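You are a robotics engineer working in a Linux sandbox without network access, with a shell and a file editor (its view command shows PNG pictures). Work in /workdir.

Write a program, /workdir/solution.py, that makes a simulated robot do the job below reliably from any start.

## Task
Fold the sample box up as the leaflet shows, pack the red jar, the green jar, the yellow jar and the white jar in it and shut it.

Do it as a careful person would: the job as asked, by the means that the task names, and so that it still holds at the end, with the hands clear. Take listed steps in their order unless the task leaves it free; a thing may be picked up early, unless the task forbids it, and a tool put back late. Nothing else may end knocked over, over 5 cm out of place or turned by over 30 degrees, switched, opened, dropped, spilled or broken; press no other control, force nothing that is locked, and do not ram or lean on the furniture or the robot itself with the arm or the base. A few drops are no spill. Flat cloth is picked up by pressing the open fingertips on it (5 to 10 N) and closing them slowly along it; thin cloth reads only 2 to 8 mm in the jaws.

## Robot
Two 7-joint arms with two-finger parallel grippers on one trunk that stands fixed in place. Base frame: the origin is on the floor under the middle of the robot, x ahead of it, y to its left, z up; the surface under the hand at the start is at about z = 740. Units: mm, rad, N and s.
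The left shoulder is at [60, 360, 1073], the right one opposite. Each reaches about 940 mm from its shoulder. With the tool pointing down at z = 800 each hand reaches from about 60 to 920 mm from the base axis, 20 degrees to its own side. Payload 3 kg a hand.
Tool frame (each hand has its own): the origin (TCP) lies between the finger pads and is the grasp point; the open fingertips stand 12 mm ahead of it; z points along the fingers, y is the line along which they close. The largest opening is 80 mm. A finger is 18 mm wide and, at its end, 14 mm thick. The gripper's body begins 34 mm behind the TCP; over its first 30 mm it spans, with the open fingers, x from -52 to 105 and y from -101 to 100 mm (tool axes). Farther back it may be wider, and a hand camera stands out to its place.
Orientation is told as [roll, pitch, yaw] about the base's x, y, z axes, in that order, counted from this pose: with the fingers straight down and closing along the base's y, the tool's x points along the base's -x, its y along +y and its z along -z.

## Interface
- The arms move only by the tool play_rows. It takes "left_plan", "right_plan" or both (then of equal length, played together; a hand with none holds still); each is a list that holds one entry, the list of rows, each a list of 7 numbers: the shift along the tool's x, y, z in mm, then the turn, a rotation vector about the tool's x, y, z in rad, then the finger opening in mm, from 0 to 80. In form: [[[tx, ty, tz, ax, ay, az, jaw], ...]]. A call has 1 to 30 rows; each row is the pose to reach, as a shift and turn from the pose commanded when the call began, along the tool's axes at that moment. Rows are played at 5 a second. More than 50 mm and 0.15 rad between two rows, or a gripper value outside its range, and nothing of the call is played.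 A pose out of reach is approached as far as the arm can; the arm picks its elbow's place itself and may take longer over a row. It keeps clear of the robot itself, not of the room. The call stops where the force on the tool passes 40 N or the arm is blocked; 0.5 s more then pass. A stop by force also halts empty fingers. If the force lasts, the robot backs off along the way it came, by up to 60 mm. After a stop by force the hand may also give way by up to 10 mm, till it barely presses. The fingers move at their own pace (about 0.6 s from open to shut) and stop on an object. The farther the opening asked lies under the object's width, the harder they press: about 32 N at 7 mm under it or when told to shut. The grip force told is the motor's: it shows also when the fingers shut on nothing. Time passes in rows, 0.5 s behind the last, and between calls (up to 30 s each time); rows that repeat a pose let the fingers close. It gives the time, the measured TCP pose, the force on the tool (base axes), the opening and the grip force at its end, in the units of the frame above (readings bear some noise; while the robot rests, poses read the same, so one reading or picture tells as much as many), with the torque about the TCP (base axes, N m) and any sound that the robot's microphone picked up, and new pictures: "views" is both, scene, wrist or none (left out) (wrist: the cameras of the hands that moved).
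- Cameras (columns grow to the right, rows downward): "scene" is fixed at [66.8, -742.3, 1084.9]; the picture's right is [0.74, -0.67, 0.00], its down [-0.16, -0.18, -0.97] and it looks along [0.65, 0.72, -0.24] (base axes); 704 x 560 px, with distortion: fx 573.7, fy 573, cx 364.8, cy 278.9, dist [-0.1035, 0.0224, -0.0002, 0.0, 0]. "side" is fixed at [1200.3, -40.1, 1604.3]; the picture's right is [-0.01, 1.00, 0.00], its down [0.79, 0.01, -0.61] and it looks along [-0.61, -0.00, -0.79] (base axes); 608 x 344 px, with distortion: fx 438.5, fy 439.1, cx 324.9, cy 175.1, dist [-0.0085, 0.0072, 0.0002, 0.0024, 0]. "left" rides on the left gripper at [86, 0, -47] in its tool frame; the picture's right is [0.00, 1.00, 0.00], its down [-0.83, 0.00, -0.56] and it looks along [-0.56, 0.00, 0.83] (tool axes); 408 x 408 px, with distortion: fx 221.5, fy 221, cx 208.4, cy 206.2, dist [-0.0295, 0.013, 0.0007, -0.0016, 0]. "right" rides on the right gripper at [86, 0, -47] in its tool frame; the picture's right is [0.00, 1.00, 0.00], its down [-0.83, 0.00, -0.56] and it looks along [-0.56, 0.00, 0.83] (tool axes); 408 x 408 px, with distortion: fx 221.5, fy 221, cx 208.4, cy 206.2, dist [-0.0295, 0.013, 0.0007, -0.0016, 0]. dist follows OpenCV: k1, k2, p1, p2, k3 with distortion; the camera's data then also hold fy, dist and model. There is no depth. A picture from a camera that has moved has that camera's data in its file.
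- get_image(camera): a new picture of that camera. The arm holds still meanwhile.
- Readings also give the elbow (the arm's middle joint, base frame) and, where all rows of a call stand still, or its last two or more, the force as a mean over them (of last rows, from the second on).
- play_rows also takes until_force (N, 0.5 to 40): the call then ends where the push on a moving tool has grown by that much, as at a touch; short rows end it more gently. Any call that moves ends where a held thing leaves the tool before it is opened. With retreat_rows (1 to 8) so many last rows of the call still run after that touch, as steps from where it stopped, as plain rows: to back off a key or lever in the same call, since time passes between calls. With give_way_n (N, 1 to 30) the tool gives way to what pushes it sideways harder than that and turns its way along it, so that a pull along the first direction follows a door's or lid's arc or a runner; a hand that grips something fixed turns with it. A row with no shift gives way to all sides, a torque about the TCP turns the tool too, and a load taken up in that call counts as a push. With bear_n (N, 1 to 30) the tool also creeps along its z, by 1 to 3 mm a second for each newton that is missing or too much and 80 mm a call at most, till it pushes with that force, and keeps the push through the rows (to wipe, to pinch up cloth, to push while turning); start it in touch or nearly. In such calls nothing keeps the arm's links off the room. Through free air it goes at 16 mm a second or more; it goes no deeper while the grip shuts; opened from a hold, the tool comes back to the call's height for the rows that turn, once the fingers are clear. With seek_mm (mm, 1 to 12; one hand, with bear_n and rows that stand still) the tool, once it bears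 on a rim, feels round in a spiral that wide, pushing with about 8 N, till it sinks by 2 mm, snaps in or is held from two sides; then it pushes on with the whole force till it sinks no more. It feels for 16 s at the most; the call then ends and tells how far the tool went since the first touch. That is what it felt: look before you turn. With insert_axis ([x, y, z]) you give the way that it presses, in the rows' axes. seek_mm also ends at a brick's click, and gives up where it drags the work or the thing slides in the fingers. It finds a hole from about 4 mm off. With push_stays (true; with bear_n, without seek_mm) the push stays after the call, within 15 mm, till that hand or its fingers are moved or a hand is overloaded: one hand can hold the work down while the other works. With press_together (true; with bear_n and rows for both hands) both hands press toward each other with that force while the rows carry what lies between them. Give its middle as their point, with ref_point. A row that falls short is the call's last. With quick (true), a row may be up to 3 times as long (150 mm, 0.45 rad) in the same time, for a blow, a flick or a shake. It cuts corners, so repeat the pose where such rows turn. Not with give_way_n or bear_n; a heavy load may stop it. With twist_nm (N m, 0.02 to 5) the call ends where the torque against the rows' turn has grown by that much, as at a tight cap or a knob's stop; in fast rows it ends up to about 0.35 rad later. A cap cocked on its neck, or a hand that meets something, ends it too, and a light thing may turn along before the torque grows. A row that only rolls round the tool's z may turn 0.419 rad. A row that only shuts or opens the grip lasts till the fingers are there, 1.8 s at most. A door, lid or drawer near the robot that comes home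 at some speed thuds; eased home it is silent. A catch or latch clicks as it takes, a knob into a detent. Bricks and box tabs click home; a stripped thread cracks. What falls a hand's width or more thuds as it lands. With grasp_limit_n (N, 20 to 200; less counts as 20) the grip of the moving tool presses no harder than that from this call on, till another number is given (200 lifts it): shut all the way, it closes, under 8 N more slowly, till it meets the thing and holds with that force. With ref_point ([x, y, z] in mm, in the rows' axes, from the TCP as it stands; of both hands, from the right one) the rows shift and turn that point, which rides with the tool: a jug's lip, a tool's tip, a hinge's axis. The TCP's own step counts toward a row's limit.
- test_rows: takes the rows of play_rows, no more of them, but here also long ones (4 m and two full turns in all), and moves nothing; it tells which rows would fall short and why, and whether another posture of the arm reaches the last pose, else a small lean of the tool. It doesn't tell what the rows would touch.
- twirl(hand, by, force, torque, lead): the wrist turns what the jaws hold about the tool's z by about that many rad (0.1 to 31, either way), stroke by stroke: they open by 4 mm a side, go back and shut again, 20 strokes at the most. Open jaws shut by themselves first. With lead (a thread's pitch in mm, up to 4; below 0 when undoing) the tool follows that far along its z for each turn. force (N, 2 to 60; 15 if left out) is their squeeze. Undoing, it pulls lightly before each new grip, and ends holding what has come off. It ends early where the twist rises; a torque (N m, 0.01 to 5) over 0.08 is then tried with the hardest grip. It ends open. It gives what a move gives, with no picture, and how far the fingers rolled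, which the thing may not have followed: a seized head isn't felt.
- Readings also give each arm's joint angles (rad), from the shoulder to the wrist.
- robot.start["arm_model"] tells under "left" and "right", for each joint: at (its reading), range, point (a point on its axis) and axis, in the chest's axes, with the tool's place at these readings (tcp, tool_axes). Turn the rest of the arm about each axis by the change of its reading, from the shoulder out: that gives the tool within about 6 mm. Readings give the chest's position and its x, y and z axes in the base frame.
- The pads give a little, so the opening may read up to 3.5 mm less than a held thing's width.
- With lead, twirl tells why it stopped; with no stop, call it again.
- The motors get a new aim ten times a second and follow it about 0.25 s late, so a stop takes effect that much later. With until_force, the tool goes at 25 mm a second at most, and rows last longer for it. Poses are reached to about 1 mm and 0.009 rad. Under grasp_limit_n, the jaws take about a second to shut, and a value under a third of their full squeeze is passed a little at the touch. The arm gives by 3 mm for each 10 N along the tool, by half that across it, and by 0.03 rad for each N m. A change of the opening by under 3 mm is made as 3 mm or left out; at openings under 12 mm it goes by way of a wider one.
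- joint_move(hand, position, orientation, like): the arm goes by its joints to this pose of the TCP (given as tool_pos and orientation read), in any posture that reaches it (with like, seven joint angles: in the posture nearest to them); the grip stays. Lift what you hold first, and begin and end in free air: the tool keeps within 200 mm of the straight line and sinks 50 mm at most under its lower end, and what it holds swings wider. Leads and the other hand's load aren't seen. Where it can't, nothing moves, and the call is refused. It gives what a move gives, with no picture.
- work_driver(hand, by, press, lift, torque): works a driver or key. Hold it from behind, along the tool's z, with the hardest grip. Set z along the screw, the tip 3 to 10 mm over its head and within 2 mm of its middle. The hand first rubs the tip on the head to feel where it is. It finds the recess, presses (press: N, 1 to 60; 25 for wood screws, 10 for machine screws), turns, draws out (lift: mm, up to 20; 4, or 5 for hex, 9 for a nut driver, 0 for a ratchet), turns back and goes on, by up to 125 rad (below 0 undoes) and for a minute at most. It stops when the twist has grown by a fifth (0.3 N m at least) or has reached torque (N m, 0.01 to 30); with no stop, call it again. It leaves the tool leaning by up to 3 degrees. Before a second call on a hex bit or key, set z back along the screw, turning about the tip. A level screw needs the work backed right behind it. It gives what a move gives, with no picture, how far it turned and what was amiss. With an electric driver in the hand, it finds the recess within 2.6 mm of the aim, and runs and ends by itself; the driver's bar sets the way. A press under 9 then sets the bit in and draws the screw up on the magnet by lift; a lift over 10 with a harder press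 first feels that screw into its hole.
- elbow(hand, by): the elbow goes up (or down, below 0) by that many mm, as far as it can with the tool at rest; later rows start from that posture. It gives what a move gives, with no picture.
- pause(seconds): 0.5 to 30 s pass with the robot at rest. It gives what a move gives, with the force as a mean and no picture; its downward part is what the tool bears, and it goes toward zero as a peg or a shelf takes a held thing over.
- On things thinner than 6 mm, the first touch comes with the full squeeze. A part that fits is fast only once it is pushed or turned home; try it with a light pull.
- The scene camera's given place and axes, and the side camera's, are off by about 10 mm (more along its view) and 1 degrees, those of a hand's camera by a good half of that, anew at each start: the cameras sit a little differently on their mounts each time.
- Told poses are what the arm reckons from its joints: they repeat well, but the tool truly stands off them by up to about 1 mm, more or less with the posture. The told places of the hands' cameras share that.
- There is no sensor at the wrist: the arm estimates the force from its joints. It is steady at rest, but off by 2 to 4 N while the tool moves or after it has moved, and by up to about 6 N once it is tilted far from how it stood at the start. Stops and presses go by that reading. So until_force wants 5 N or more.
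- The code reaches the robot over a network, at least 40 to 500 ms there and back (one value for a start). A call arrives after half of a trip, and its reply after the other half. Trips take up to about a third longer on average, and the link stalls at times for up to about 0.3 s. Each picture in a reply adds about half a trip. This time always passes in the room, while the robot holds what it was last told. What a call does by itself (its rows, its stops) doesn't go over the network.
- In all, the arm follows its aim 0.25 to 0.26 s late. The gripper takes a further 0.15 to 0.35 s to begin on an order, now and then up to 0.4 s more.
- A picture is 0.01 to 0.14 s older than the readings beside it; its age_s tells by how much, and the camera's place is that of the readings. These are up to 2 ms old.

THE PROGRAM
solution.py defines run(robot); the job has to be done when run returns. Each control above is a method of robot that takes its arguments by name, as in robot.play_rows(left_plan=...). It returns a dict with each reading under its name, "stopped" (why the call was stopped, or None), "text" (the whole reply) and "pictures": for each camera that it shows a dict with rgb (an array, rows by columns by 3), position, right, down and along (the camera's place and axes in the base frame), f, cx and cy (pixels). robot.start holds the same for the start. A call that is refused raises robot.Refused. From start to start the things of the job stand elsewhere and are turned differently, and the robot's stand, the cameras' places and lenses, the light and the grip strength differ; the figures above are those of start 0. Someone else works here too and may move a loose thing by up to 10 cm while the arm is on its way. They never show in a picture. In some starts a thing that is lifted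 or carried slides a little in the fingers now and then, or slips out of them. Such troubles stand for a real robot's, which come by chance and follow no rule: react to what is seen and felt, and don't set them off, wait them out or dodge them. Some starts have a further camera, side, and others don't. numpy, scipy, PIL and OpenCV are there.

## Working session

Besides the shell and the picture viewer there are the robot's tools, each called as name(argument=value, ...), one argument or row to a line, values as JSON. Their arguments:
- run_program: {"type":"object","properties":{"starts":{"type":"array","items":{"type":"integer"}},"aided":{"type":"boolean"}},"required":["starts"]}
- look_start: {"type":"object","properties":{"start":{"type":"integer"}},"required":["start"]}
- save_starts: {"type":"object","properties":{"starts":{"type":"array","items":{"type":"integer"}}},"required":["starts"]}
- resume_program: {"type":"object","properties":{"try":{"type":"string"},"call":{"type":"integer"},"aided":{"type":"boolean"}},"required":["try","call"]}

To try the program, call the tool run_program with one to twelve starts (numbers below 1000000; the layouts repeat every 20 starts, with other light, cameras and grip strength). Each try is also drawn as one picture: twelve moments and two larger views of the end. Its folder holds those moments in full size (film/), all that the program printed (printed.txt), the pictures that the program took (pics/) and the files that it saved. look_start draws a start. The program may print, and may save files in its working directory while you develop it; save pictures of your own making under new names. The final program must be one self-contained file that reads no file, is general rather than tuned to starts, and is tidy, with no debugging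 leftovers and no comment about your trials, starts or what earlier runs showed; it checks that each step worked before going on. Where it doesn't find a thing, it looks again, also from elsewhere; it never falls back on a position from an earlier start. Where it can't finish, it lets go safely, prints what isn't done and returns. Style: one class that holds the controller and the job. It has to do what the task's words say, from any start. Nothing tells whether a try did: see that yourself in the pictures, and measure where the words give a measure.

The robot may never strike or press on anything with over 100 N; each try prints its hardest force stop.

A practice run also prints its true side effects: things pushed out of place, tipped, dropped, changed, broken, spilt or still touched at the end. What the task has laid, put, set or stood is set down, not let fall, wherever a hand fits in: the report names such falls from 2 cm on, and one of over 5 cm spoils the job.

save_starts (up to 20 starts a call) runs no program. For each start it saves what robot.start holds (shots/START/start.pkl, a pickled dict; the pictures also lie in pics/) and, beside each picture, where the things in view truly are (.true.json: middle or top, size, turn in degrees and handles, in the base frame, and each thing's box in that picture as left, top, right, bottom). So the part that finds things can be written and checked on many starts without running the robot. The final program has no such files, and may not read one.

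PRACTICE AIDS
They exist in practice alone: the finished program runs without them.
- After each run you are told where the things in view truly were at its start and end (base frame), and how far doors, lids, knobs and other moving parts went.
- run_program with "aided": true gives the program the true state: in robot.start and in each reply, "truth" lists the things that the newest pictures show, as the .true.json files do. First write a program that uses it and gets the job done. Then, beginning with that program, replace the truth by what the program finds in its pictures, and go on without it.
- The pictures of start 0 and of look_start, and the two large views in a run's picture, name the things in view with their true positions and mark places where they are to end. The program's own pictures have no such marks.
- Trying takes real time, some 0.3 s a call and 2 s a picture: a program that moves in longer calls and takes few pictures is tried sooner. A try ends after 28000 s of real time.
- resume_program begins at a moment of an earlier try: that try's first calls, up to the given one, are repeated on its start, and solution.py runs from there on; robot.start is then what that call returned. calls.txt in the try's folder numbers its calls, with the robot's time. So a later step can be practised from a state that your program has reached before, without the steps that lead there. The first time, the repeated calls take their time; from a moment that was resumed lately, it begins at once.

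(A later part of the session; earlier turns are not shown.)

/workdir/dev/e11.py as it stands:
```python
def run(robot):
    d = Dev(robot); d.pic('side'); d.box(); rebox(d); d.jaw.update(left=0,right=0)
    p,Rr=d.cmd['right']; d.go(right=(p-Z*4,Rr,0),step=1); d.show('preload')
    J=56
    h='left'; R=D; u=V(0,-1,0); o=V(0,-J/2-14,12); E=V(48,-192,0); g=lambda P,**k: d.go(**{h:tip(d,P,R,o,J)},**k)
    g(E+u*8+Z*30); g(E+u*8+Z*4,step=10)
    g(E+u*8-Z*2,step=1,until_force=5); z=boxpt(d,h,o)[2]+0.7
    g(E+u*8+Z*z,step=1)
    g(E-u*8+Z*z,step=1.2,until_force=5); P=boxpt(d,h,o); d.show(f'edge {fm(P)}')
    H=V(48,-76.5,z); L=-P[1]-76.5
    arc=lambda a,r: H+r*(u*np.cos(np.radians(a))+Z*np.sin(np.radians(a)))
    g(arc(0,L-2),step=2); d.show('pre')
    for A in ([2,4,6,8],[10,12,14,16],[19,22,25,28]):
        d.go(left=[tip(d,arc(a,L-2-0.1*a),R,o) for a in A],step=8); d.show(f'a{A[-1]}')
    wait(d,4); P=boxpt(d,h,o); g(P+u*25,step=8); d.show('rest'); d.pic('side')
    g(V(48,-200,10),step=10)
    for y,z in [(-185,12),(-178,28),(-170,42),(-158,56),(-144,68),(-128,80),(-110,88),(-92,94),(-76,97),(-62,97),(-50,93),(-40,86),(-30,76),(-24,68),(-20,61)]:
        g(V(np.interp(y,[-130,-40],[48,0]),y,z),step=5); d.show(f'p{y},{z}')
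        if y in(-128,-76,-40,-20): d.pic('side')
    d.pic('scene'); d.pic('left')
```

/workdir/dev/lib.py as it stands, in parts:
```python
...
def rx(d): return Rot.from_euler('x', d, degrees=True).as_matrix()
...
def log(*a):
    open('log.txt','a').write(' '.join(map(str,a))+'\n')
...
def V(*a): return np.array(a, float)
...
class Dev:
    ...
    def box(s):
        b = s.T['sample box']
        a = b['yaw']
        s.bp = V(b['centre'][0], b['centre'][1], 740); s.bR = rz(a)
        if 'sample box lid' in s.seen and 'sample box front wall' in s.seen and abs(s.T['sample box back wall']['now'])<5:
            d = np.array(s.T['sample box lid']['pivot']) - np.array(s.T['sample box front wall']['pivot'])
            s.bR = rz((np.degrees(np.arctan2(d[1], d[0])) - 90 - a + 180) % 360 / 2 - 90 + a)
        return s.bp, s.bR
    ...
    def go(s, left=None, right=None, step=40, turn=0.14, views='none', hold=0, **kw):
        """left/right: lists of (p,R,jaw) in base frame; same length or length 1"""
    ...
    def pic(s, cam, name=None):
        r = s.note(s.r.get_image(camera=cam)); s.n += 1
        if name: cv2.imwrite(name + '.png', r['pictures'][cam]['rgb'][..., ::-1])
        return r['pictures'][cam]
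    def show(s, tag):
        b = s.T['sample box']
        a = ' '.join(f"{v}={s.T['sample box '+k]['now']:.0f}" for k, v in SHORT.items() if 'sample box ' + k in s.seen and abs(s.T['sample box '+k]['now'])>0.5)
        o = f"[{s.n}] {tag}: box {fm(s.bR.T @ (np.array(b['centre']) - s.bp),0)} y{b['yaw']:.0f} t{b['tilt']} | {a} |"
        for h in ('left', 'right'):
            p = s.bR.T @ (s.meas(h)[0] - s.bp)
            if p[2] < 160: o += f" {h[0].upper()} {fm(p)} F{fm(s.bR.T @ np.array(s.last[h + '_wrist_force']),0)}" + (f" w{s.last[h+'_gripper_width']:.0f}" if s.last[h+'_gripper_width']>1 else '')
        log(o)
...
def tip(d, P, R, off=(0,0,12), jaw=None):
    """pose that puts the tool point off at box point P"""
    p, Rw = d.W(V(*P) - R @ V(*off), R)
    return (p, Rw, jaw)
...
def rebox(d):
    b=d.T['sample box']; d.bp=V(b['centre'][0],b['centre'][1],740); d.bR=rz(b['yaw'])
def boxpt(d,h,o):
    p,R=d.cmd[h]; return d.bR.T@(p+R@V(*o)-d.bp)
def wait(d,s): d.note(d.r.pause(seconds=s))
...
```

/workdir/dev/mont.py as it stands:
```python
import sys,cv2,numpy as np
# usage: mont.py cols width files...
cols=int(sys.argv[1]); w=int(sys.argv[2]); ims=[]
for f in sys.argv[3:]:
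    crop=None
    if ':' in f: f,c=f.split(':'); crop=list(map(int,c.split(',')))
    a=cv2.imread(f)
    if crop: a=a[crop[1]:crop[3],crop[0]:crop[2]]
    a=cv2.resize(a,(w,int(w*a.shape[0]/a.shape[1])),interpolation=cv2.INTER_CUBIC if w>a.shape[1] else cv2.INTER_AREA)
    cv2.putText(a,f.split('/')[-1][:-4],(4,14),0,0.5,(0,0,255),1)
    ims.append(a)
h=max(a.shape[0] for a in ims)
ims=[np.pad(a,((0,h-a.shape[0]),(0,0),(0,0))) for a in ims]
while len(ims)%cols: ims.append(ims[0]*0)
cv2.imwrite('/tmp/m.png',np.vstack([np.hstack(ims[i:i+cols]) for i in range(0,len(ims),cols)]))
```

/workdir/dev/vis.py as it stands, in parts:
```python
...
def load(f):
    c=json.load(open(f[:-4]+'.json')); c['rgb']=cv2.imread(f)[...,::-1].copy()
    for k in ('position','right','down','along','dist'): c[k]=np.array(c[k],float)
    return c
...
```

resume_program(
  try="019_start2",
  call=121,
  aided=true,
)

```text
start 2: the program ran to its end; ended at 280 s after 36 calls; force stops 0; side effects: sample box right side is still touched; picture: runs/021_start2/film.png
truly, at the start (base frame, mm): sample box middle [470.0, -57.0, 741.0], turned 180.0 degrees; red jar middle [502.0, 350.0, 755.0], turned -162.0 degrees; sample box inside top [470.0, -58.0, 743.0], turned 180.0 degrees; green jar middle [417.0, 248.0, 755.0], turned 177.0 degrees; yellow jar middle [497.0, 210.0, 755.0], turned -104.0 degrees; white jar middle [342.0, 332.0, 755.0], turned 156.0 degrees; box leaflet middle [766.0, -203.0, 873.0], turned -100.0 degrees; sample box left side middle [583.0, -57.0, 741.0], turned to -0.0 degrees (shut 90.0, open 0.0); sample box left front ear middle [584.0, 45.0, 741.0], turned to -0.0 degrees (shut 90.0, open 0.0); sample box left back ear middle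 [582.0, -160.0, 741.0], turned to 0.0 degrees (shut 90.0, open 0.0); sample box front wall middle [471.0, 47.0, 741.0], turned to -0.0 degrees (shut 90.0, open 0.0); sample box back wall middle [469.0, -160.0, 741.0], turned to -0.0 degrees (shut 90.0, open 0.0); sample box wall top middle [471.0, 76.0, 741.0], turned to -0.0 degrees (shut 90.0, open 0.0); sample box inner wall middle [471.0, 106.0, 741.0], turned to -0.0 degrees (shut 90.0, open 0.0); sample box left lid wing middle [571.0, -262.0, 741.0], turned to 0.0 degrees (shut 90.0, open 0.0); sample box lid middle [469.0, -258.0, 741.0], turned to 0.0 degrees (shut 90.0, open 0.0)
truly, at the end (base frame, mm): sample box middle [459.0, -99.0, 742.0], turned -179.0 degrees; red jar middle [502.0, 350.0, 755.0], turned -162.0 degrees; sample box inside top [459.0, -100.0, 743.0], turned -179.0 degrees; green jar middle [417.0, 248.0, 755.0], turned 177.0 degrees; yellow jar middle [497.0, 210.0, 755.0], turned -104.0 degrees; white jar middle [342.0, 332.0, 755.0], turned 156.0 degrees; sample box right back ear middle [403.0, -175.0, 769.0], turned to 87.2 degrees (shut 90.0, open 0.0); sample box right side middle [372.0, -101.0, 768.0], turned to 88.7 degrees (shut 90.0, open 0.0); sample box right front ear middle [400.0, -25.0, 769.0], turned to 87.1 degrees (shut 90.0, open 0.0); sample box left front ear middle [522.0, -21.0, 774.0], turned to 84.4 degrees (shut 90.0, open 0.0); sample box front wall middle [457.0, 5.0, 742.0], turned to 0.4 degrees (shut 90.0, open 0.0); sample box wall top middle [456.0, 34.0, 742.0], turned to -0.3 degrees (shut 90.0, open 0.0); sample box back wall middle [461.0, -202.0, 742.0], turned to 0.0 degrees (shut 90.0, open 0.0); sample box inner wall middle [456.0, 64.0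, 742.0], turned to -0.4 degrees (shut 90.0, open 0.0); sample box left side middle [552.0, -97.0, 767.0], turned to 75.9 degrees (shut 90.0, open 0.0); sample box left back ear middle [525.0, -173.0, 774.0], turned to 85.3 degrees (shut 90.0, open 0.0)
truly, parts that move: sample box left side turns from 90 (shut) to 0 (open) degrees: -0 at the start, -0 to 75.9 on the way, 75.9 at the end; sample box left front ear turns from 90 (shut) to 0 (open) degrees: -0 at the start, -0 to 84.5 on the way, 84.4 at the end; sample box left back ear turns from 90 (shut) to 0 (open) degrees: 0 at the start, 0 to 85.3 on the way, 85.3 at the end; sample box front wall turns from 90 (shut) to 0 (open) degrees: -0 at the start, -0 to 14.4 on the way, 0.4 at the end; sample box back wall turns from 90 (shut) to 0 (open) degrees: -0 at the start, -0.3 to 0.1 on the way, 0 at the end; sample box wall top turns from 90 (shut) to 0 (open) degrees: -0 at the start, -0.4 to 12.4 on the way, -0.3 at the end; sample box inner wall turns from 90 (shut) to 0 (open) degrees: -0 at the start, -0.5 to 11.4 on the way, -0.4 at the end; sample box left lid wing turns from 90 (shut) to 0 (open) degrees: 0 at the start, 0 to 0.2 on the way, 0.2 at the end
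```

```bash
cd /workdir; dev/L | sed 's/Lbe=8. //; s/Rbe=8. //; s/ R (.*) F/ R F/; s/ w[0-9]*//g'
```

```text
/workdir/runs/021_start2
[2] preload: box (0,0,1) y-179 t0 | Rs=89 Rfe=87 | L (47.6,-209.9,92.2) F(2,1,-1) R F(6,-4,15)
  stopped: stopped in row 5 (left hand): the force on the tool changed by as much
  stopped: stopped in row 13 (left hand): the force on the tool changed by as muc
[7] edge (48.0,-188.6,1.3): box (0,2,2) y-179 t0 | Rs=89 Rfe=87 | L (47.7,-230.6,13.4) F(1,-1,0) R F(2,-0,1)
[8] pre: box (0,3,2) y-179 t0 | Rs=89 Rfe=87 | L (47.9,-229.3,13.4) F(1,-2,1) R F(3,2,1)
[9] a8: box (0,3,2) y-179 t0 | Rs=89 Rfe=87 fw=5 top=3 in=2 | L (48.2,-228.1,27.7) F(0,-1,-1) R F(3,2,1)
[10] a16: box (0,4,2) y-179 t0 | Rs=89 Rfe=87 fw=9 top=7 in=6 | L (47.8,-223.9,42.4) F(0,-3,-2) R F(4,1,0)
[11] a28: box (0,4,2) y-179 t0 | Rs=89 Lfe=84 Rfe=87 fw=14 top=12 in=11 | L (47.9,-214.5,63.0) F(-2,-4,-0) R F(4,2,0)
[12] rest: box (0,2,2) y-179 t0 | Rs=89 Rfe=87 | L (48.3,-237.9,63.6) F(0,3,-1) R F(3,-3,1)
[15] p-185,12: box (0,2,2) y-179 t0 | Rs=89 Rfe=87 | L (47.7,-227.1,23.9) F(1,1,-2) R F(3,-2,1)
[16] p-178,28: box (0,2,2) y-179 t0 | Rs=89 Rfe=87 | L (47.8,-220.7,39.4) F(1,2,-0) R F(3,-2,1)
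[17] p-170,42: box (0,2,2) y-179 t0 | Rs=89 Lfe=84 Rfe=87 | L (47.8,-212.7,53.6) F(1,1,-2) R F(2,-2,0)
[18] p-158,56: box (0,2,2) y-179 t0 | Rs=89 Lfe=84 Rfe=87 | L (47.5,-200.4,67.6) F(1,2,-1) R F(2,-2,0)
[19] p-144,68: box (0,2,2) y-179 t0 | Rs=89 Lfe=84 Rfe=87 | L (48.1,-186.0,79.8) F(2,1,-0) R F(3,-2,0)
[20] p-128,80: box (0,2,2) y-179 t0 | Rs=89 Lfe=84 Rfe=87 | L (47.1,-170.3,91.9) F(-1,1,-3) R F(2,-2,0)
[22] p-110,88: box (0,2,2) y-179 t0 | Rs=89 Lfe=84 Rfe=87 | L (37.6,-152.0,100.1) F(1,1,-0) R F(2,-2,1)
[23] p-92,94: box (0,2,2) y-179 t0 | Rs=89 Lfe=84 Rfe=87 | L (27.9,-133.8,105.6) F(-0,1,-0) R F(3,-2,1)
[24] p-76,97: box (0,2,2) y-179 t0 | Rs=89 Lfe=84 Rfe=87 | L (19.3,-117.5,109.1) F(0,1,-1) R F(3,-2,1)
[26] p-62,97: box (0,2,2) y-179 t0 | Rs=89 Lfe=84 Rfe=87 | L (12.0,-104.0,109.3) F(0,1,-1) R F(3,-2,1)
[27] p-50,93: box (0,2,2) y-179 t0 | Ls=76 Rs=89 Lfe=84 Rfe=87 | L (5.0,-91.9,104.8) F(2,1,-0) R F(2,-1,-0)
[28] p-40,86: box (0,2,2) y-179 t0 | Ls=76 Rs=89 Lfe=84 Rfe=87 | L (0.1,-81.9,97.6) F(-0,1,-2) R F(2,-1,-0)
[30] p-30,76: box (0,2,2) y-179 t0 | Ls=76 Rs=89 Lfe=84 Rfe=87 | L (0.4,-72.1,87.6) F(3,1,-1) R F(2,-1,-0)
[31] p-24,68: box (0,2,2) y-179 t0 | Ls=76 Rs=89 Lfe=84 Rfe=87 | L (0.2,-65.6,79.5) F(-0,2,0) R F(2,-1,0)
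[32] p-20,61: box (0,2,2) y-179 t0 | Ls=76 Rs=89 Lfe=84 Rfe=87 | L (0.4,-62.0,72.6) F(2,0,-1) R F(2,-1,0)
```

```bash
cd /workdir; python3 - <<'EOF'
s=open('dev/e11.py').read()
s=s.replace("[19,22,25,28]):","[19,22,25,28],[31,34,37,40],[44,48,52,55]):")
s=s.replace("""    wait(d,4); P=boxpt(d,h,o); g(P+u*25,step=8); d.show('rest'); d.pic('side')
    g(V(48,-200,10),step=10)
""","")
s=s.replace("(-185,12),(-178,28),(-170,42),(-158,56),(-144,68),(-128,80),(-110,88),(-92,94)","(-125,89),(-110,91),(-92,94)").replace("y in(-128,","y in(-125,")
s=s.replace("    p,Rr=d.cmd['right']; d.go(right=(p-Z*4,Rr,0),step=1); d.show('preload')\n","")
open('dev/e11.py','w').write(s)
EOF
cat dev/lib.py dev/e11.py > solution.py
cat > dev/LL <<'EOF'
#!/bin/bash
/workdir/dev/L | sed 's/Lbe=8. //; s/Rbe=8. //; s/ R (.*) F/ R F/; s/: the force on the tool changed.*//; s/ y-179 t0//'
EOF
chmod +x dev/LL
```

```text
(no output)
```

resume_program(
  try="019_start2",
  call=121,
  aided=true,
)

```text
start 2: the program ran to its end; ended at 266 s after 28 calls; force stops 0; side effects: sample box right side is still touched; picture: runs/022_start2/film.png
truly, at the start (base frame, mm): sample box middle [470.0, -57.0, 741.0], turned 180.0 degrees; red jar middle [502.0, 350.0, 755.0], turned -162.0 degrees; sample box inside top [470.0, -58.0, 743.0], turned 180.0 degrees; green jar middle [417.0, 248.0, 755.0], turned 177.0 degrees; yellow jar middle [497.0, 210.0, 755.0], turned -104.0 degrees; white jar middle [342.0, 332.0, 755.0], turned 156.0 degrees; box leaflet middle [766.0, -203.0, 873.0], turned -100.0 degrees; sample box left side middle [583.0, -57.0, 741.0], turned to -0.0 degrees (shut 90.0, open 0.0); sample box left front ear middle [584.0, 45.0, 741.0],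 turned to -0.0 degrees (shut 90.0, open 0.0); sample box left back ear middle [582.0, -160.0, 741.0], turned to 0.0 degrees (shut 90.0, open 0.0); sample box front wall middle [471.0, 47.0, 741.0], turned to -0.0 degrees (shut 90.0, open 0.0); sample box back wall middle [469.0, -160.0, 741.0], turned to -0.0 degrees (shut 90.0, open 0.0); sample box wall top middle [471.0, 76.0, 741.0], turned to -0.0 degrees (shut 90.0, open 0.0); sample box inner wall middle [471.0, 106.0, 741.0], turned to -0.0 degrees (shut 90.0, open 0.0); sample box left lid wing middle [571.0, -262.0, 741.0], turned to 0.0 degrees (shut 90.0, open 0.0); sample box lid middle [469.0, -258.0, 741.0], turned to 0.0 degrees (shut 90.0, open 0.0)
truly, at the end (base frame, mm): sample box middle [459.0, -98.0, 742.0], turned -179.0 degrees; red jar middle [502.0, 350.0, 755.0], turned -162.0 degrees; sample box inside top [459.0, -100.0, 743.0], turned -179.0 degrees; green jar middle [417.0, 248.0, 755.0], turned 177.0 degrees; yellow jar middle [497.0, 210.0, 755.0], turned -104.0 degrees; white jar middle [342.0, 332.0, 755.0], turned 156.0 degrees; sample box right back ear middle [403.0, -174.0, 769.0], turned to 87.2 degrees (shut 90.0, open 0.0); sample box right side middle [372.0, -100.0, 768.0], turned to 88.8 degrees (shut 90.0, open 0.0); sample box right front ear middle [400.0, -24.0, 769.0], turned to 87.2 degrees (shut 90.0, open 0.0); sample box left front ear middle [522.0, -21.0, 774.0], turned to 84.4 degrees (shut 90.0, open 0.0); sample box front wall middle [457.0, 5.0, 746.0], turned to 9.9 degrees (shut 90.0, open 0.0); sample box wall top middle [456.0, 34.0, 752.0], turned to 12.3 degrees (shut 90.0, open 0.0); sample box inner wall middle [456.0, 62.0, 762.0], turned to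 -1.4 degrees (shut 90.0, open 0.0); sample box back wall middle [461.0, -201.0, 742.0], turned to -0.0 degrees (shut 90.0, open 0.0); sample box left side middle [552.0, -96.0, 767.0], turned to 75.9 degrees (shut 90.0, open 0.0); sample box left back ear middle [525.0, -172.0, 774.0], turned to 85.3 degrees (shut 90.0, open 0.0)
truly, parts that move: sample box left side turns from 90 (shut) to 0 (open) degrees: -0 at the start, -0 to 75.9 on the way, 75.9 at the end; sample box left front ear turns from 90 (shut) to 0 (open) degrees: -0 at the start, -0 to 84.5 on the way, 84.4 at the end; sample box left back ear turns from 90 (shut) to 0 (open) degrees: 0 at the start, 0 to 85.3 on the way, 85.3 at the end; sample box front wall turns from 90 (shut) to 0 (open) degrees: -0 at the start, -0 to 33.5 on the way, 9.9 at the end; sample box back wall turns from 90 (shut) to 0 (open) degrees: -0 at the start, -0.3 to -0 on the way, -0 at the end; sample box wall top turns from 90 (shut) to 0 (open) degrees: -0 at the start, -0.4 to 24.4 on the way, 12.3 at the end; sample box inner wall turns from 90 (shut) to 0 (open) degrees: -0 at the start, -1.5 to 14.5 on the way, -1.4 at the end; sample box left lid wing turns from 90 (shut) to 0 (open) degrees: 0 at the start, 0 to 0 on the way, 0 at the end
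```

```bash
cd /workdir; dev/LL
```

```text
/workdir/runs/022_start2
  stopped: stopped in row 5 (left hand)
  stopped: stopped in row 11 (left hand)
[6] edge (48.0,-189.7,1.2): box (0,1,2) | Rs=89 Rfe=87 | L (48.4,-231.7,13.4) F(-1,1,1) w55 R F(2,-1,1) w2
[7] pre: box (0,2,2) | Rs=89 Rfe=87 | L (47.6,-230.5,13.4) F(1,-1,1) w55 R F(2,0,1) w2
[8] a8: box (0,2,2) | Rs=89 Rfe=87 fw=5 top=3 in=2 | L (47.6,-229.1,28.0) F(1,-2,-2) w55 R F(2,2,2) w2
[9] a16: box (0,3,2) | Rs=89 Rfe=87 fw=9 top=7 in=6 | L (48.0,-224.8,43.2) F(0,-3,-1) w55 R F(1,2,1) w2
[10] a28: box (0,3,2) | Rs=89 Lfe=84 Rfe=87 fw=15 top=12 in=11 | L (48.3,-215.2,63.9) F(0,-3,-0) w55 R F(2,2,-0) w2
[11] a40: box (0,3,2) | Rs=89 Lfe=84 Rfe=87 fw=23 top=16 in=14 | L (47.9,-201.7,82.0) F(1,-2,0) w55 R F(2,1,0) w2
[12] a55: box (0,3,2) | Rs=89 Lfe=84 Rfe=87 fw=34 top=24 in=14 | L (47.9,-180.1,100.0) F(1,-1,-0) w55 R F(2,1,-0) w2
[13] p-125,89: box (0,1,2) | Rs=89 Lfe=84 Rfe=87 fw=10 top=12 in=-2 | L (45.2,-167.1,100.8) F(1,1,-1) w56 R F(3,-2,-0) w2
[15] p-110,91: box (0,1,2) | Rs=89 Lfe=84 Rfe=87 fw=10 top=12 in=-2 | L (37.2,-152.2,103.4) F(-0,1,-1) w56 R F(3,-2,0) w2
[16] p-92,94: box (0,1,2) | Rs=89 Lfe=84 Rfe=87 fw=10 top=12 in=-1 | L (28.0,-133.8,105.9) F(1,0,-1) w56 R F(2,-2,-1) w2
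[17] p-76,97: box (0,1,2) | Rs=89 Lfe=84 Rfe=87 fw=10 top=12 in=-1 | L (19.8,-118.7,108.7) F(0,2,-0) w56 R F(2,-2,-1) w2
[19] p-62,97: box (0,1,2) | Rs=89 Lfe=84 Rfe=87 fw=10 top=12 in=-1 | L (11.8,-104.1,109.1) F(1,1,1) w56 R F(2,-2,-1) w2
[20] p-50,93: box (0,1,2) | Ls=76 Rs=89 Lfe=84 Rfe=87 fw=10 top=12 in=-1 | L (5.2,-91.5,104.5) F(2,1,-1) w56 R F(2,-2,-1) w2
[21] p-40,86: box (0,1,2) | Ls=76 Rs=89 Lfe=84 Rfe=87 fw=10 top=12 in=-1 | L (0.5,-81.8,97.9) F(1,2,1) w56 R F(3,-2,-1) w2
[23] p-30,76: box (0,1,2) | Ls=76 Rs=89 Lfe=84 Rfe=87 fw=10 top=12 in=-1 | L (0.0,-72.0,87.7) F(0,0,-1) w56 R F(2,-2,-1) w2
[24] p-24,68: box (0,1,2) | Ls=76 Rs=89 Lfe=84 Rfe=87 fw=10 top=12 in=-1 | L (0.2,-65.9,79.8) F(1,1,0) w56 R F(3,-2,-1) w2
[25] p-20,61: box (0,1,2) | Ls=76 Rs=89 Lfe=84 Rfe=87 fw=10 top=12 in=-1 | L (0.3,-61.8,73.5) F(1,2,1) w56 R F(3,-2,-1) w2
```

```bash
cd /workdir; cat > dev/e12.py <<'EOF'
def run(robot):
    d = Dev(robot); d.pic('side'); d.box(); rebox(d); d.jaw.update(left=56,right=0)
    J=56
    h='left'; R=D; u=V(0,-1,0); o=V(0,-J/2-14,12); g=lambda P,**k: d.go(**{h:tip(d,P,R,o,J)},**k)
    g(V(48,-205,70)); g(V(48,-200,14),step=12)
    H=V(48,-76.5,1.5)
    arc=lambda a,r: H+r*(u*np.cos(np.radians(a))+Z*np.sin(np.radians(a)))
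    for A in ([16,20,24,28],[32,36,40,44],[48,52,56,60],[64,68,72]):
        d.go(left=[tip(d,arc(a,114-0.05*a)-Z*17,R,o) for a in A],step=8); d.show(f'a{A[-1]}')
    for y,z in [(-92,94),(-76,97),(-62,97),(-50,93),(-40,86),(-30,76),(-24,68),(-20,61)]:
        g(V(np.interp(y,[-110,-40],[48,0]),y,z),step=5); d.show(f'p{y},{z}')
        if y in(-76,-40,-20): d.pic('side')
    d.pic('scene'); d.pic('left')
EOF
cat dev/lib.py dev/e12.py > solution.py
```

```text
(no output)
```

resume_program(
  try="022_start2",
  call=149,
  aided=true,
)

```text
start 2: the program ran to its end; ended at 285 s after 20 calls; force stops 0; side effects: sample box inner is still touched; sample box right side is still touched; picture: runs/023_start2/film.png
truly, at the start (base frame, mm): sample box middle [470.0, -57.0, 741.0], turned 180.0 degrees; red jar middle [502.0, 350.0, 755.0], turned -162.0 degrees; sample box inside top [470.0, -58.0, 743.0], turned 180.0 degrees; green jar middle [417.0, 248.0, 755.0], turned 177.0 degrees; yellow jar middle [497.0, 210.0, 755.0], turned -104.0 degrees; white jar middle [342.0, 332.0, 755.0], turned 156.0 degrees; box leaflet middle [766.0, -203.0, 873.0], turned -100.0 degrees; sample box left side middle [583.0, -57.0, 741.0], turned to -0.0 degrees (shut 90.0, open 0.0); sample box left front ear middle [584.0, 45.0, 741.0], turned to -0.0 degrees (shut 90.0, open 0.0); sample box left back ear middle [582.0, -160.0, 741.0], turned to 0.0 degrees (shut 90.0, open 0.0); sample box front wall middle [471.0, 47.0, 741.0], turned to -0.0 degrees (shut 90.0, open 0.0); sample box back wall middle [469.0, -160.0, 741.0], turned to -0.0 degrees (shut 90.0, open 0.0); sample box wall top middle [471.0, 76.0, 741.0], turned to -0.0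 degrees (shut 90.0, open 0.0); sample box inner wall middle [471.0, 106.0, 741.0], turned to -0.0 degrees (shut 90.0, open 0.0); sample box left lid wing middle [571.0, -262.0, 741.0], turned to 0.0 degrees (shut 90.0, open 0.0); sample box lid middle [469.0, -258.0, 741.0], turned to 0.0 degrees (shut 90.0, open 0.0)
truly, at the end (base frame, mm): sample box middle [461.0, -102.0, 741.0], turned 179.0 degrees; red jar middle [502.0, 350.0, 755.0], turned -162.0 degrees; green jar middle [417.0, 248.0, 755.0], turned 177.0 degrees; yellow jar middle [497.0, 210.0, 755.0], turned -104.0 degrees; white jar middle [342.0, 332.0, 755.0], turned 156.0 degrees; sample box wall top middle [462.0, -30.0, 796.0], turned to 70.7 degrees (shut 90.0, open 0.0); sample box inner wall middle [461.0, -59.0, 799.0], turned to 13.1 degrees (shut 90.0, open 0.0); sample box right back ear middle [402.0, -176.0, 769.0], turned to 87.2 degrees (shut 90.0, open 0.0); sample box front wall middle [462.0, -26.0, 768.0], turned to 91.0 degrees (shut 90.0, open 0.0); sample box right side middle [373.0, -101.0, 768.0], turned to 88.1 degrees (shut 90.0, open 0.0); sample box right front ear middle [403.0, -35.0, 769.0], turned to 103.4 degrees (shut 90.0, open 0.0); sample box back wall middle [460.0, -205.0, 741.0], turned to 0.0 degrees (shut 90.0, open 0.0); sample box left side middle [550.0, -103.0, 768.0], turned to 84.8 degrees (shut 90.0, open 0.0); sample box left back ear middle [520.0, -178.0, 771.0], turned to 85.3 degrees (shut 90.0, open 0.0); sample box right lid wing middle [357.0, -306.0, 742.0], turned to 0.2 degrees (shut 90.0, open 0.0); sample box lid middle [459.0, -303.0, 742.0], turned to -0.0 degrees (shut 90.0, open 0.0)
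truly, parts that move: sample box left side turns from 90 (shut) to 0 (open) degrees: -0 at the start, -0 to 84.8 on the way, 84.8 at the end; sample box left front ear turns from 90 (shut) to 0 (open) degrees: -0 at the start, -0 to 107.6 on the way, 107.6 at the end; sample box left back ear turns from 90 (shut) to 0 (open) degrees: 0 at the start, 0 to 85.3 on the way, 85.3 at the end; sample box front wall turns from 90 (shut) to 0 (open) degrees: -0 at the start, -0 to 91 on the way, 91 at the end; sample box back wall turns from 90 (shut) to 0 (open) degrees: -0 at the start, -0.3 to 0.1 on the way, 0 at the end; sample box wall top turns from 90 (shut) to 0 (open) degrees: -0 at the start, -0.4 to 70.7 on the way, 70.7 at the end; sample box inner wall turns from 90 (shut) to 0 (open) degrees: -0 at the start, -1.5 to 14.5 on the way, 13.1 at the end; sample box left lid wing turns from 90 (shut) to 0 (open) degrees: 0 at the start, 0 to 0 on the way, 0 at the end
```

```bash
cd /workdir; dev/LL
```

```text
/workdir/runs/023_start2
[4] a28: box (0,0,2) | Rs=89 Lfe=84 Rfe=87 fw=17 top=18 in=2 | L (47.8,-218.4,49.7) F(1,1,-1) w55 R F(1,0,-1) w2
[5] a44: box (0,0,2) | Rs=89 Lfe=84 Rfe=87 fw=28 top=24 in=5 | L (47.9,-199.1,74.6) F(2,-1,-1) w55 R F(2,0,-1) w2
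[6] a60: box (0,0,2) | Rs=89 Lfe=84 Rfe=87 fw=41 top=28 in=7 | L (48.1,-174.7,92.8) F(-0,1,-0) w55 R F(2,0,-1) w2
[7] a72: box (0,0,2) | Rs=89 Lfe=84 Rfe=87 fw=53 top=29 in=8 | L (47.3,-152.8,101.9) F(1,1,-0) w55 R F(1,0,-1) w2
[8] p-92,94: box (-1,2,2) y-180 t0 | Rs=88 Lfe=84 Rfe=88 fw=67 top=27 in=6 | L (36.0,-133.5,106.2) F(1,-1,-1) w55 R F(1,-1,-1) w2
[9] p-76,97: box (-1,2,2) y-180 t0 | Rs=88 Lfe=86 Rfe=88 fw=77 top=24 in=5 | L (24.7,-118.6,108.8) F(4,-1,-1) w55 R F(2,-0,-1) w2
[11] p-62,97: box (-1,1,2) y-180 t0 | Rs=88 Lfe=89 Rfe=89 fw=87 top=23 in=4 | L (14.8,-104.5,109.6) F(2,-0,1) w55 R F(2,-0,-1) w2
[12] p-50,93: box (-2,2,2) y-180 t0 | Ls=76 Rs=88 Lfe=95 Rfe=90 fw=90 top=28 in=7 | L (6.5,-92.1,105.0) F(2,-1,1) w55 R F(1,0,-0) w2
[13] p-40,86: box (-2,2,2) y180 t0 | Ls=77 Rs=88 Lfe=98 Rfe=91 fw=90 top=38 in=12 | L (0.6,-82.7,98.5) F(4,-1,2) w55 R F(1,-0,-0) w2
[15] p-30,76: box (-2,4,2) y180 t0 | Ls=79 Rs=88 Lfe=103 Rfe=94 fw=91 top=54 in=12 | L (-0.4,-73.1,87.9) F(2,-3,1) w55 R F(1,1,-0) w3
[16] p-24,68: box (-2,4,2) y179 t0 | Ls=82 Rs=88 Lfe=106 Rfe=98 fw=91 top=64 in=12 | L (-0.6,-67.0,80.6) F(1,-3,3) w55 R F(1,2,-1) w3
[17] p-20,61: box (-2,4,1) y179 t0 | Ls=85 Rs=88 Lfe=108 Rfe=103 fw=91 top=71 in=13 | L (-0.8,-63.7,74.3) F(0,-3,3) w55 R F(2,2,-1) w3
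```

```bash
cd /workdir; cat > dev/e13.py <<'EOF'
def run(robot):
    d = Dev(robot); d.pic('side'); d.box(); rebox(d); d.jaw.update(left=56,right=0); d.bp=d.bp+d.bR@V(0,-2,0)
    for a in [8,16,24,32,40,48,56,64,72,80,86]:
        t=np.radians(a); y=-75+38*np.cos(t)+4*np.sin(t); z=56-38*np.sin(t)+4*np.cos(t)
        yo=-78.5-np.interp(a,[16,32],[10,0]); J=y-yo
        r=d.go(left=tip(d,(0,(y+yo)/2,z),D,jaw=J),step=3,hold=2); d.show(f'd{a} J{J:.0f} {r.get("sound","")}')
        if a in (32,64): d.pic('side')
    r=d.go(left=(*d.cmd['left'],0),hold=6); d.show('shut'); log(r['text'][:600]); log([k for k in r])
    d.pic('side'); wait(d,3)
    d.go(left=(*d.cmd['left'],40),hold=4); d.show('open')
    p,R=d.cmd['left']; d.go(left=(p+Z*90,R,40)); 
    p,R=d.cmd['right']; d.go(right=(p,R,36),hold=4); d.go(right=(p-R[:,2]*90,R,36))
    d.pic('side'); d.show('end'); d.pic('left')
EOF
cat dev/lib.py dev/e13.py > solution.py
```

```text
(no output)
```

resume_program(
  try="023_start2",
  call=169,
  aided=true,
)

```text
start 2: the program ran to its end; ended at 315 s after 23 calls; force stops 0; side effects: none; picture: runs/024_start2/film.png
truly, at the start (base frame, mm): sample box middle [470.0, -57.0, 741.0], turned 180.0 degrees; red jar middle [502.0, 350.0, 755.0], turned -162.0 degrees; sample box inside top [470.0, -58.0, 743.0], turned 180.0 degrees; green jar middle [417.0, 248.0, 755.0], turned 177.0 degrees; yellow jar middle [497.0, 210.0, 755.0], turned -104.0 degrees; white jar middle [342.0, 332.0, 755.0], turned 156.0 degrees; box leaflet middle [766.0, -203.0, 873.0], turned -100.0 degrees; sample box left side middle [583.0, -57.0, 741.0], turned to -0.0 degrees (shut 90.0, open 0.0); sample box left front ear middle [584.0, 45.0, 741.0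], turned to -0.0 degrees (shut 90.0, open 0.0); sample box left back ear middle [582.0, -160.0, 741.0], turned to 0.0 degrees (shut 90.0, open 0.0); sample box front wall middle [471.0, 47.0, 741.0], turned to -0.0 degrees (shut 90.0, open 0.0); sample box back wall middle [469.0, -160.0, 741.0], turned to -0.0 degrees (shut 90.0, open 0.0); sample box wall top middle [471.0, 76.0, 741.0], turned to -0.0 degrees (shut 90.0, open 0.0); sample box inner wall middle [471.0, 106.0, 741.0], turned to -0.0 degrees (shut 90.0, open 0.0); sample box left lid wing middle [571.0, -262.0, 741.0], turned to 0.0 degrees (shut 90.0, open 0.0); sample box lid middle [469.0, -258.0, 741.0], turned to 0.0 degrees (shut 90.0, open 0.0)
truly, at the end (base frame, mm): sample box middle [459.0, -100.0, 742.0], turned -180.0 degrees; red jar middle [502.0, 350.0, 755.0], turned -162.0 degrees; sample box inside top [459.0, -102.0, 743.0], turned -180.0 degrees; green jar middle [417.0, 248.0, 755.0], turned 177.0 degrees; yellow jar middle [497.0, 210.0, 755.0], turned -104.0 degrees; white jar middle [342.0, 332.0, 755.0], turned 156.0 degrees; sample box inner wall middle [458.0, -17.0, 800.0], turned to 51.3 degrees (shut 90.0, open 0.0); sample box wall top middle [458.0, 8.0, 787.0], turned to 54.6 degrees (shut 90.0, open 0.0); sample box right back ear middle [397.0, -175.0, 772.0], turned to 87.1 degrees (shut 90.0, open 0.0); sample box front wall middle [458.0, -7.0, 763.0], turned to 51.9 degrees (shut 90.0, open 0.0); sample box left front ear middle [521.0, -23.0, 773.0], turned to 84.6 degrees (shut 90.0, open 0.0); sample box right front ear middle [396.0, -26.0, 772.0], turned to 87.2 degrees (shut 90.0, open 0.0); sample box right side middle [368.0, -101.0, 768.0], turned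 to 80.8 degrees (shut 90.0, open 0.0); sample box left side middle [550.0, -99.0, 768.0], turned to 78.6 degrees (shut 90.0, open 0.0); sample box back wall middle [460.0, -203.0, 742.0], turned to -0.0 degrees (shut 90.0, open 0.0); sample box right lid wing middle [358.0, -305.0, 742.0], turned to 0.2 degrees (shut 90.0, open 0.0)
truly, parts that move: sample box left side turns from 90 (shut) to 0 (open) degrees: -0 at the start, -0 to 90.6 on the way, 78.6 at the end; sample box left front ear turns from 90 (shut) to 0 (open) degrees: -0 at the start, -0 to 107.6 on the way, 84.6 at the end; sample box left back ear turns from 90 (shut) to 0 (open) degrees: 0 at the start, 0 to 85.3 on the way, 85.1 at the end; sample box front wall turns from 90 (shut) to 0 (open) degrees: -0 at the start, -0 to 91 on the way, 51.9 at the end; sample box back wall turns from 90 (shut) to 0 (open) degrees: -0 at the start, -0.1 to 0.1 on the way, -0 at the end; sample box wall top turns from 90 (shut) to 0 (open) degrees: -0 at the start, -0 to 95.7 on the way, 54.6 at the end; sample box inner wall turns from 90 (shut) to 0 (open) degrees: -0 at the start, -1.4 to 85.4 on the way, 51.3 at the end; sample box left lid wing turns from 90 (shut) to 0 (open) degrees: 0 at the start, 0 to 0 on the way, 0 at the end
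```

```bash
cd /workdir; dev/LL
```

```text
/workdir/runs/024_start2
[2] d8 J52 : box (0,1,1) y180 t0 | Ls=89 Rs=88 Lfe=105 Rfe=98 fw=91 top=82 in=11 | L (0.3,-61.4,67.0) F(4,-0,5) w52 R F(2,1,-1) w3
[3] d16 J51 : box (0,1,1) y180 t0 | Ls=90 Rs=88 Lfe=104 Rfe=97 fw=91 top=82 in=17 | L (0.3,-61.8,63.3) F(3,-0,7) w52 R F(1,1,-1) w2
[4] d24 J45 : box (1,0,1) y180 t0 | Ls=91 Rs=89 Lfe=100 Rfe=96 fw=91 top=83 in=25 | L (1.0,-59.1,57.7) F(3,2,4) w45 R F(1,-2,-0) w2
[5] d32 J38 : box (1,0,1) y180 t0 | Ls=90 Rs=89 Lfe=94 Rfe=94 fw=91 top=86 in=32 | L (0.2,-58.5,52.7) F(5,-2,6) w38 R F(-1,-2,-1) w2
[7] d40 J35 : box (1,0,1) y180 t0 | Ls=90 Rs=90 Lfe=92 Rfe=93 fw=90 top=92 in=34 | L (-0.0,-59.8,48.1) F(3,1,5) w36 R F(1,-0,-1) w2
[8] d48 J32 : box (2,1,1) y180 t0 | Ls=90 Rs=90 Lfe=91 Rfe=93 fw=90 top=94 in=42 | L (-0.1,-61.4,43.9) F(1,-1,7) w32 R F(1,1,-1) w3
[9] d56 J28 : box (2,1,2) y180 t0 | Ls=90 Rs=90 Lfe=91 Rfe=92 fw=90 top=96 in=48 | L (-0.4,-63.1,40.4) F(-0,2,6) w28 R F(1,1,-0) w3
  stopped: stopped in row 4 (left hand): the held thing left the tool; the comman
[10] d64 J24 : box (2,0,2) y180 t0 | Ls=90 Rs=90 Lfe=90 Rfe=90 fw=89 top=94 in=60 | L (-0.3,-66.3,37.8) F(3,4,-1) w25 R F(-0,-2,0) w2
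[12] d72 J19 : box (2,1,1) y180 t0 | Ls=90 Rs=90 Lfe=90 Rfe=90 fw=89 top=94 in=66 | L (-0.9,-68.1,36.9) F(3,3,9) w20 R F(-1,-3,1) w2
[13] d80 J14 : box (2,0,1) y180 t0 | Ls=89 Rs=89 Lfe=90 Rfe=90 fw=89 top=90 in=73 | L (-1.0,-69.2,36.8) F(5,5,11) w18 R F(0,-4,1) w2
[14] d86 J10 : box (2,0,1) y180 t0 | Ls=89 Rs=89 Lfe=90 Rfe=90 fw=89 top=84 in=81 | L (-1.0,-70.2,36.9) F(5,8,12) w17 R F(1,-4,1) w2
[15] shut: box (2,0,1) y180 t0 | Ls=89 Rs=89 Lfe=90 Rfe=90 fw=89 top=83 in=82 | L (-1.0,-70.3,36.9) F(4,7,12) w17 R F(1,-5,1) w2
t: 303.2
left_tool_pos: [463.3, -29.7, 776.9]
left_orientation: [-0.028, 0.002, -0.014]
left_wrist_force: [-4.5, -7.2, 12.2]
left_mean force: [-4.51, -7.32, 12.0]
left_torque: [-0.41, 0.02, 0.01]
left_gripper_width: 16.6
left_gripper_force: 33.6
left_joint angles: [0.079, 0.7, 0.635, 2.115, -0.764, 0.548, 1.258]
left_elbow: [310.1, 291.2, 1271.9]
right_tool_pos: [372.0, -145.1, 782.9]
right_orientation: [-0.019, -0.522, 1.585]
right_wrist_force: [-0.6, 4.6, 0.8]
right_mean force: [-0.54, 4.66, 0.75]
right_torque: [-0.2, -0.12, -0.16]
right_gripper_width: 2.5
right_gripper_force: 36.1
right_joi
['stopped', 'text', 't', 'left_tool_pos', 'left_orientation', 'left_wrist_force', 'left_mean force', 'left_torque', 'left_gripper_width', 'left_gripper_force', 'left_joint angles', 'left_elbow', 'right_tool_pos', 'right_orientation', 'right_wrist_force', 'right_mean force', 'right_torque', 'right_gripper_width', 'right_gripper_force', 'right_joint angles', 'right_elbow', "left joints allow a turn about the tool's z of", 'chest position', 'chest axes', 'truth', 'pictures']
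  SHORT left [ 1.3 -3.3  8. ] 
[17] open: box (2,0,1) y-180 t0 | Ls=88 Rs=89 Lfe=89 Rfe=89 fw=88 top=72 in=75 | L (-1.3,-70.1,38.4) F(3,3,1) w41 R F(1,-1,0) w2
[21] end: box (2,0,2) y-180 t0 | Ls=79 Rs=81 Lfe=85 Rfe=87 fw=52 top=55 in=51 | L (-0.6,-72.9,120.5) F(2,1,-1) w40 R F(2,-1,0) w36
```

```bash
cd /workdir; cat > dev/e13.py <<'EOF'
def run(robot):
    d = Dev(robot); d.pic('side'); d.box(); rebox(d); d.jaw.update(left=56,right=0); d.bp=d.bp+d.bR@V(0,-2,0)
    for a in [8,16,24,32,40,48,56,64]:
        s=np.interp(a,[8,56],[38,46])
        t=np.radians(a); y=-73+s*np.cos(t)+2*np.sin(t); z=56-s*np.sin(t)+2*np.cos(t)
        yo=-78.5-np.interp(a,[16,32],[10,0]); J=y-yo
        r=d.go(left=tip(d,(0,(y+yo)/2,z),D,jaw=J),step=3,hold=2)
        if a>30: d.show(f'd{a} J{J:.0f}')
    for J in (23,19,15,11,0):
        r=d.go(left=tip(d,(0,-78.5+max(J,10)/2,z+(27-max(J,10))*0.08),D,jaw=J),step=3,hold=3); d.show(f'J{J}'); log(r['left_gripper_force'],[l for l in r['text'].split('\n') if 'sound' in l or 'click' in l or 'heard' in l])
    if r['left_gripper_width']>12:
        p,R=d.cmd['left']
        for a in (6,12,0,-6,0):
            r=d.go(left=(p,d.bR@rx(a)@D,0),hold=2); d.show(f'tilt{a}'); log([l for l in r['text'].split('\n') if 'sound' in l or 'click' in l or 'heard' in l])
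    d.pic('side'); d.pic('left'); wait(d,3)
    d.go(left=(*d.cmd['left'],40),hold=4); d.show('open')
    p,R=d.cmd['left']; d.go(left=(p+Z*90,R,40)); 
    p,R=d.cmd['right']; d.go(right=(p,R,36),hold=4); d.go(right=(p-R[:,2]*90,R,36))
    d.pic('side'); d.show('end'); d.pic('left')
EOF
cat dev/lib.py dev/e13.py > solution.py
```

```text
(no output)
```

resume_program(
  try="023_start2",
  call=169,
  aided=true,
)

```text
start 2: the program ran to its end; ended at 317 s after 23 calls; force stops 0; side effects: none; picture: runs/025_start2/film.png
truly, at the start (base frame, mm): sample box middle [470.0, -57.0, 741.0], turned 180.0 degrees; red jar middle [502.0, 350.0, 755.0], turned -162.0 degrees; sample box inside top [470.0, -58.0, 743.0], turned 180.0 degrees; green jar middle [417.0, 248.0, 755.0], turned 177.0 degrees; yellow jar middle [497.0, 210.0, 755.0], turned -104.0 degrees; white jar middle [342.0, 332.0, 755.0], turned 156.0 degrees; box leaflet middle [766.0, -203.0, 873.0], turned -100.0 degrees; sample box left side middle [583.0, -57.0, 741.0], turned to -0.0 degrees (shut 90.0, open 0.0); sample box left front ear middle [584.0, 45.0, 741.0], turned to -0.0 degrees (shut 90.0, open 0.0); sample box left back ear middle [582.0, -160.0, 741.0], turned to 0.0 degrees (shut 90.0, open 0.0); sample box front wall middle [471.0, 47.0, 741.0], turned to -0.0 degrees (shut 90.0, open 0.0); sample box back wall middle [469.0, -160.0, 741.0], turned to -0.0 degrees (shut 90.0, open 0.0); sample box wall top middle [471.0, 76.0, 741.0], turned to -0.0 degrees (shut 90.0, open 0.0); sample box inner wall middle [471.0, 106.0, 741.0], turned to -0.0 degrees (shut 90.0, open 0.0); sample box left lid wing middle [571.0, -262.0, 741.0], turned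 to 0.0 degrees (shut 90.0, open 0.0); sample box lid middle [469.0, -258.0, 741.0], turned to 0.0 degrees (shut 90.0, open 0.0)
truly, at the end (base frame, mm): sample box middle [459.0, -100.0, 742.0], turned -180.0 degrees; red jar middle [502.0, 350.0, 755.0], turned -162.0 degrees; sample box inside top [459.0, -102.0, 743.0], turned -180.0 degrees; green jar middle [417.0, 248.0, 755.0], turned 177.0 degrees; yellow jar middle [497.0, 210.0, 755.0], turned -104.0 degrees; white jar middle [342.0, 332.0, 755.0], turned 156.0 degrees; sample box wall top middle [458.0, -27.0, 795.0], turned to 77.5 degrees (shut 90.0, open 0.0); sample box inner wall middle [458.0, -30.0, 770.0], turned to 101.6 degrees (shut 90.0, open 0.0); sample box front wall middle [458.0, -23.0, 768.0], turned to 89.6 degrees (shut 90.0, open 0.0); sample box right back ear middle [402.0, -175.0, 768.0], turned to 87.0 degrees (shut 90.0, open 0.0); sample box left front ear middle [516.0, -26.0, 769.0], turned to 89.6 degrees (shut 90.0, open 0.0); sample box right front ear middle [401.0, -27.0, 768.0], turned to 89.6 degrees (shut 90.0, open 0.0); sample box right side middle [372.0, -101.0, 768.0], turned to 89.5 degrees (shut 90.0, open 0.0); sample box left side middle [546.0, -100.0, 768.0], turned to 88.6 degrees (shut 90.0, open 0.0); sample box back wall middle [459.0, -203.0, 742.0], turned to -0.2 degrees (shut 90.0, open 0.0); sample box right lid wing middle [358.0, -305.0, 742.0], turned to 0.2 degrees (shut 90.0, open 0.0)
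truly, parts that move: sample box left side turns from 90 (shut) to 0 (open) degrees: -0 at the start, -0 to 90.7 on the way, 88.6 at the end; sample box left front ear turns from 90 (shut) to 0 (open) degrees: -0 at the start, -0 to 89.6 on the way, 89.6 at the end; sample box left back ear turns from 90 (shut) to 0 (open) degrees: 0 at the start, 0 to 85.3 on the way, 85.1 at the end; sample box front wall turns from 90 (shut) to 0 (open) degrees: -0 at the start, -0 to 91 on the way, 89.6 at the end; sample box back wall turns from 90 (shut) to 0 (open) degrees: -0 at the start, -0.3 to 0.1 on the way, -0.2 at the end; sample box wall top turns from 90 (shut) to 0 (open) degrees: -0 at the start, -0 to 96.8 on the way, 77.5 at the end; sample box inner wall turns from 90 (shut) to 0 (open) degrees: -0 at the start, -0 to 105.4 on the way, 101.6 at the end; sample box left lid wing turns from 90 (shut) to 0 (open) degrees: 0 at the start, 0 to 0 on the way, 0 at the end
```

```bash
cd /workdir; dev/LL
```

```text
/workdir/runs/025_start2
[5] d32 J42: box (2,0,1) y-180 t0 | Ls=90 Rs=90 Rfe=93 fw=90 top=92 in=27 | L (-0.2,-56.5,48.5) F(1,-0,5) w43 R F(2,0,-1) w2
[6] d40 J40: box (2,0,1) y-180 t0 | Ls=90 Rs=90 Rfe=93 fw=90 top=94 in=34 | L (-0.3,-57.9,42.7) F(2,-1,6) w40 R F(2,0,-0) w2
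[7] d48 J37: box (2,0,2) y180 t0 | Ls=90 Rs=90 Rfe=93 fw=90 top=96 in=42 | L (-0.4,-59.6,37.4) F(2,-3,5) w36 R F(3,0,0) w3
  stopped: stopped in row 3 (left hand): the held thing left the tool; the comman
[8] d56 J33: box (2,0,2) y180 t0 | Ls=90 Rs=90 Rfe=92 fw=90 top=96 in=50 | L (-0.7,-61.7,32.1) F(-0,1,2) w32 R F(2,-1,-1) w2
  stopped: stopped in row 4 (left hand): the held thing left the tool; the comman
[9] d64 J27: box (2,0,2) y-180 t0 | Ls=90 Rs=90 Rfe=92 fw=90 top=97 in=59 | L (-0.5,-64.6,28.7) F(2,3,1) w27 R F(3,-2,-1) w2
[10] J23: box (3,0,1) y-180 t0 | Ls=90 Rs=90 Rfe=90 fw=90 top=97 in=62 | L (-0.0,-66.5,28.4) F(2,1,2) w24 R F(2,-2,-1) w2
7.2 []
[11] J19: box (3,-1,2) | Ls=90 Rs=90 Rfe=90 fw=89 top=94 in=66 | L (0.4,-68.4,28.9) F(2,4,3) w23 R F(3,-3,0) w2
16.3 []
[12] J15: box (2,-1,2) y-180 t0 | Ls=89 Rs=90 Rfe=90 fw=89 top=85 in=80 | L (-0.2,-70.2,29.7) F(1,4,2) w19 R F(1,-4,1) w2
20.9 []
[13] J11: box (2,-1,1) y-180 t0 | Ls=88 Rs=90 Rfe=90 fw=89 top=73 in=100 | L (-0.5,-72.2,30.8) F(1,4,4) w14 R F(1,-3,1) w2
12.9 []
[14] J0: box (2,0,2) y-180 t0 | Ls=88 Rs=89 Rfe=90 fw=90 top=75 in=105 | L (-0.8,-73.4,30.8) F(-1,3,5) w9 R F(3,-1,2) w2
36.1 []
[17] open: box (2,0,2) y-180 t0 | Ls=89 Rs=90 Rfe=90 fw=90 top=77 in=102 | L (-0.5,-73.6,30.8) F(1,2,0) w40 R F(3,-0,2) w2
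[21] end: box (2,0,2) y-180 t0 | Ls=89 Rs=90 Rfe=90 fw=90 top=78 in=102 | L (0.2,-72.8,118.2) F(-1,1,0) w40 R F(3,-3,0) w36
```

```bash
cd /workdir; ls runs/025_start2/pics | grep png | tail -4; tail -1 runs/025_start2/calls.txt; python3 dev/mont.py 2 600 $(ls runs/025_start2/pics/*side.png | tail -1):150,60,470,260 $(ls runs/025_start2/pics/*left.png | tail -1); python3 - <<'EOF'
import json
t=json.load(open('/workdir/shots/2/pics/000_side.true.json')) if __import__('os').path.exists('/workdir/shots/2/pics/000_side.true.json') else None
import glob; print(glob.glob('/workdir/shots/2/*')+glob.glob('/workdir/shots/2/pics/*'))
for x in (t if isinstance(t,list) else t.get('things',[])):
    if any(k in x['name'] for k in ('lid','back wall','inside','goal','red')): print({k:v for k,v in x.items() if k not in('box',)})
EOF
```

```text
229_side.png
230_left.png
237_side.png
238_left.png
192 316.8 s get_image
['/workdir/shots/2/start.pkl', '/workdir/shots/2/pics', '/workdir/shots/2/pics/000_scene.png', '/workdir/shots/2/pics/000_left.json', '/workdir/shots/2/pics/000_left.png', '/workdir/shots/2/pics/000_side.true.json', '/workdir/shots/2/pics/000_scene.json', '/workdir/shots/2/pics/000_scene.true.json', '/workdir/shots/2/pics/000_right.true.json', '/workdir/shots/2/pics/000_right.png', '/workdir/shots/2/pics/000_left.true.json', '/workdir/shots/2/pics/000_side.json', '/workdir/shots/2/pics/000_right.json', '/workdir/shots/2/pics/000_side.png']
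{'name': 'red jar', 'centre': [502.0, 350.0, 755.0], 'size': [39.0, 39.0, 30.0], 'yaw': -162.0, 'tilt': 0, 'foot_top_z': [740.0, 770.0]}
{'name': 'sample box inside', 'top': [470.0, -58.0, 743.0], 'size': [146.0, 116.0], 'yaw': 180.0}
{'name': 'sample box back wall', 'centre': [469.0, -160.0, 741.0], 'moves': 'turns', 'axis': [-1.0, 0.01, 0.0], 'pivot': [469.0, -133.0, 741.0], 'now': -0.0, 'shut_open': [90.0, 0.0]}
{'name': 'sample box left lid wing', 'centre': [571.0, -262.0, 741.0], 'handles': [[588.0, -275.0, 741.0]], 'moves': 'turns', 'axis': [-0.01, -1.0, 0.0], 'pivot': [551.0, -259.0, 741.0], 'now': 0.0, 'shut_open': [90.0, 0.0]}
{'name': 'sample box lid', 'centre': [469.0, -258.0, 741.0], 'moves': 'turns', 'axis': [-1.0, 0.01, 0.0], 'pivot': [469.0, -186.0, 741.0], 'now': 0.0, 'shut_open': [90.0, 0.0]}
```

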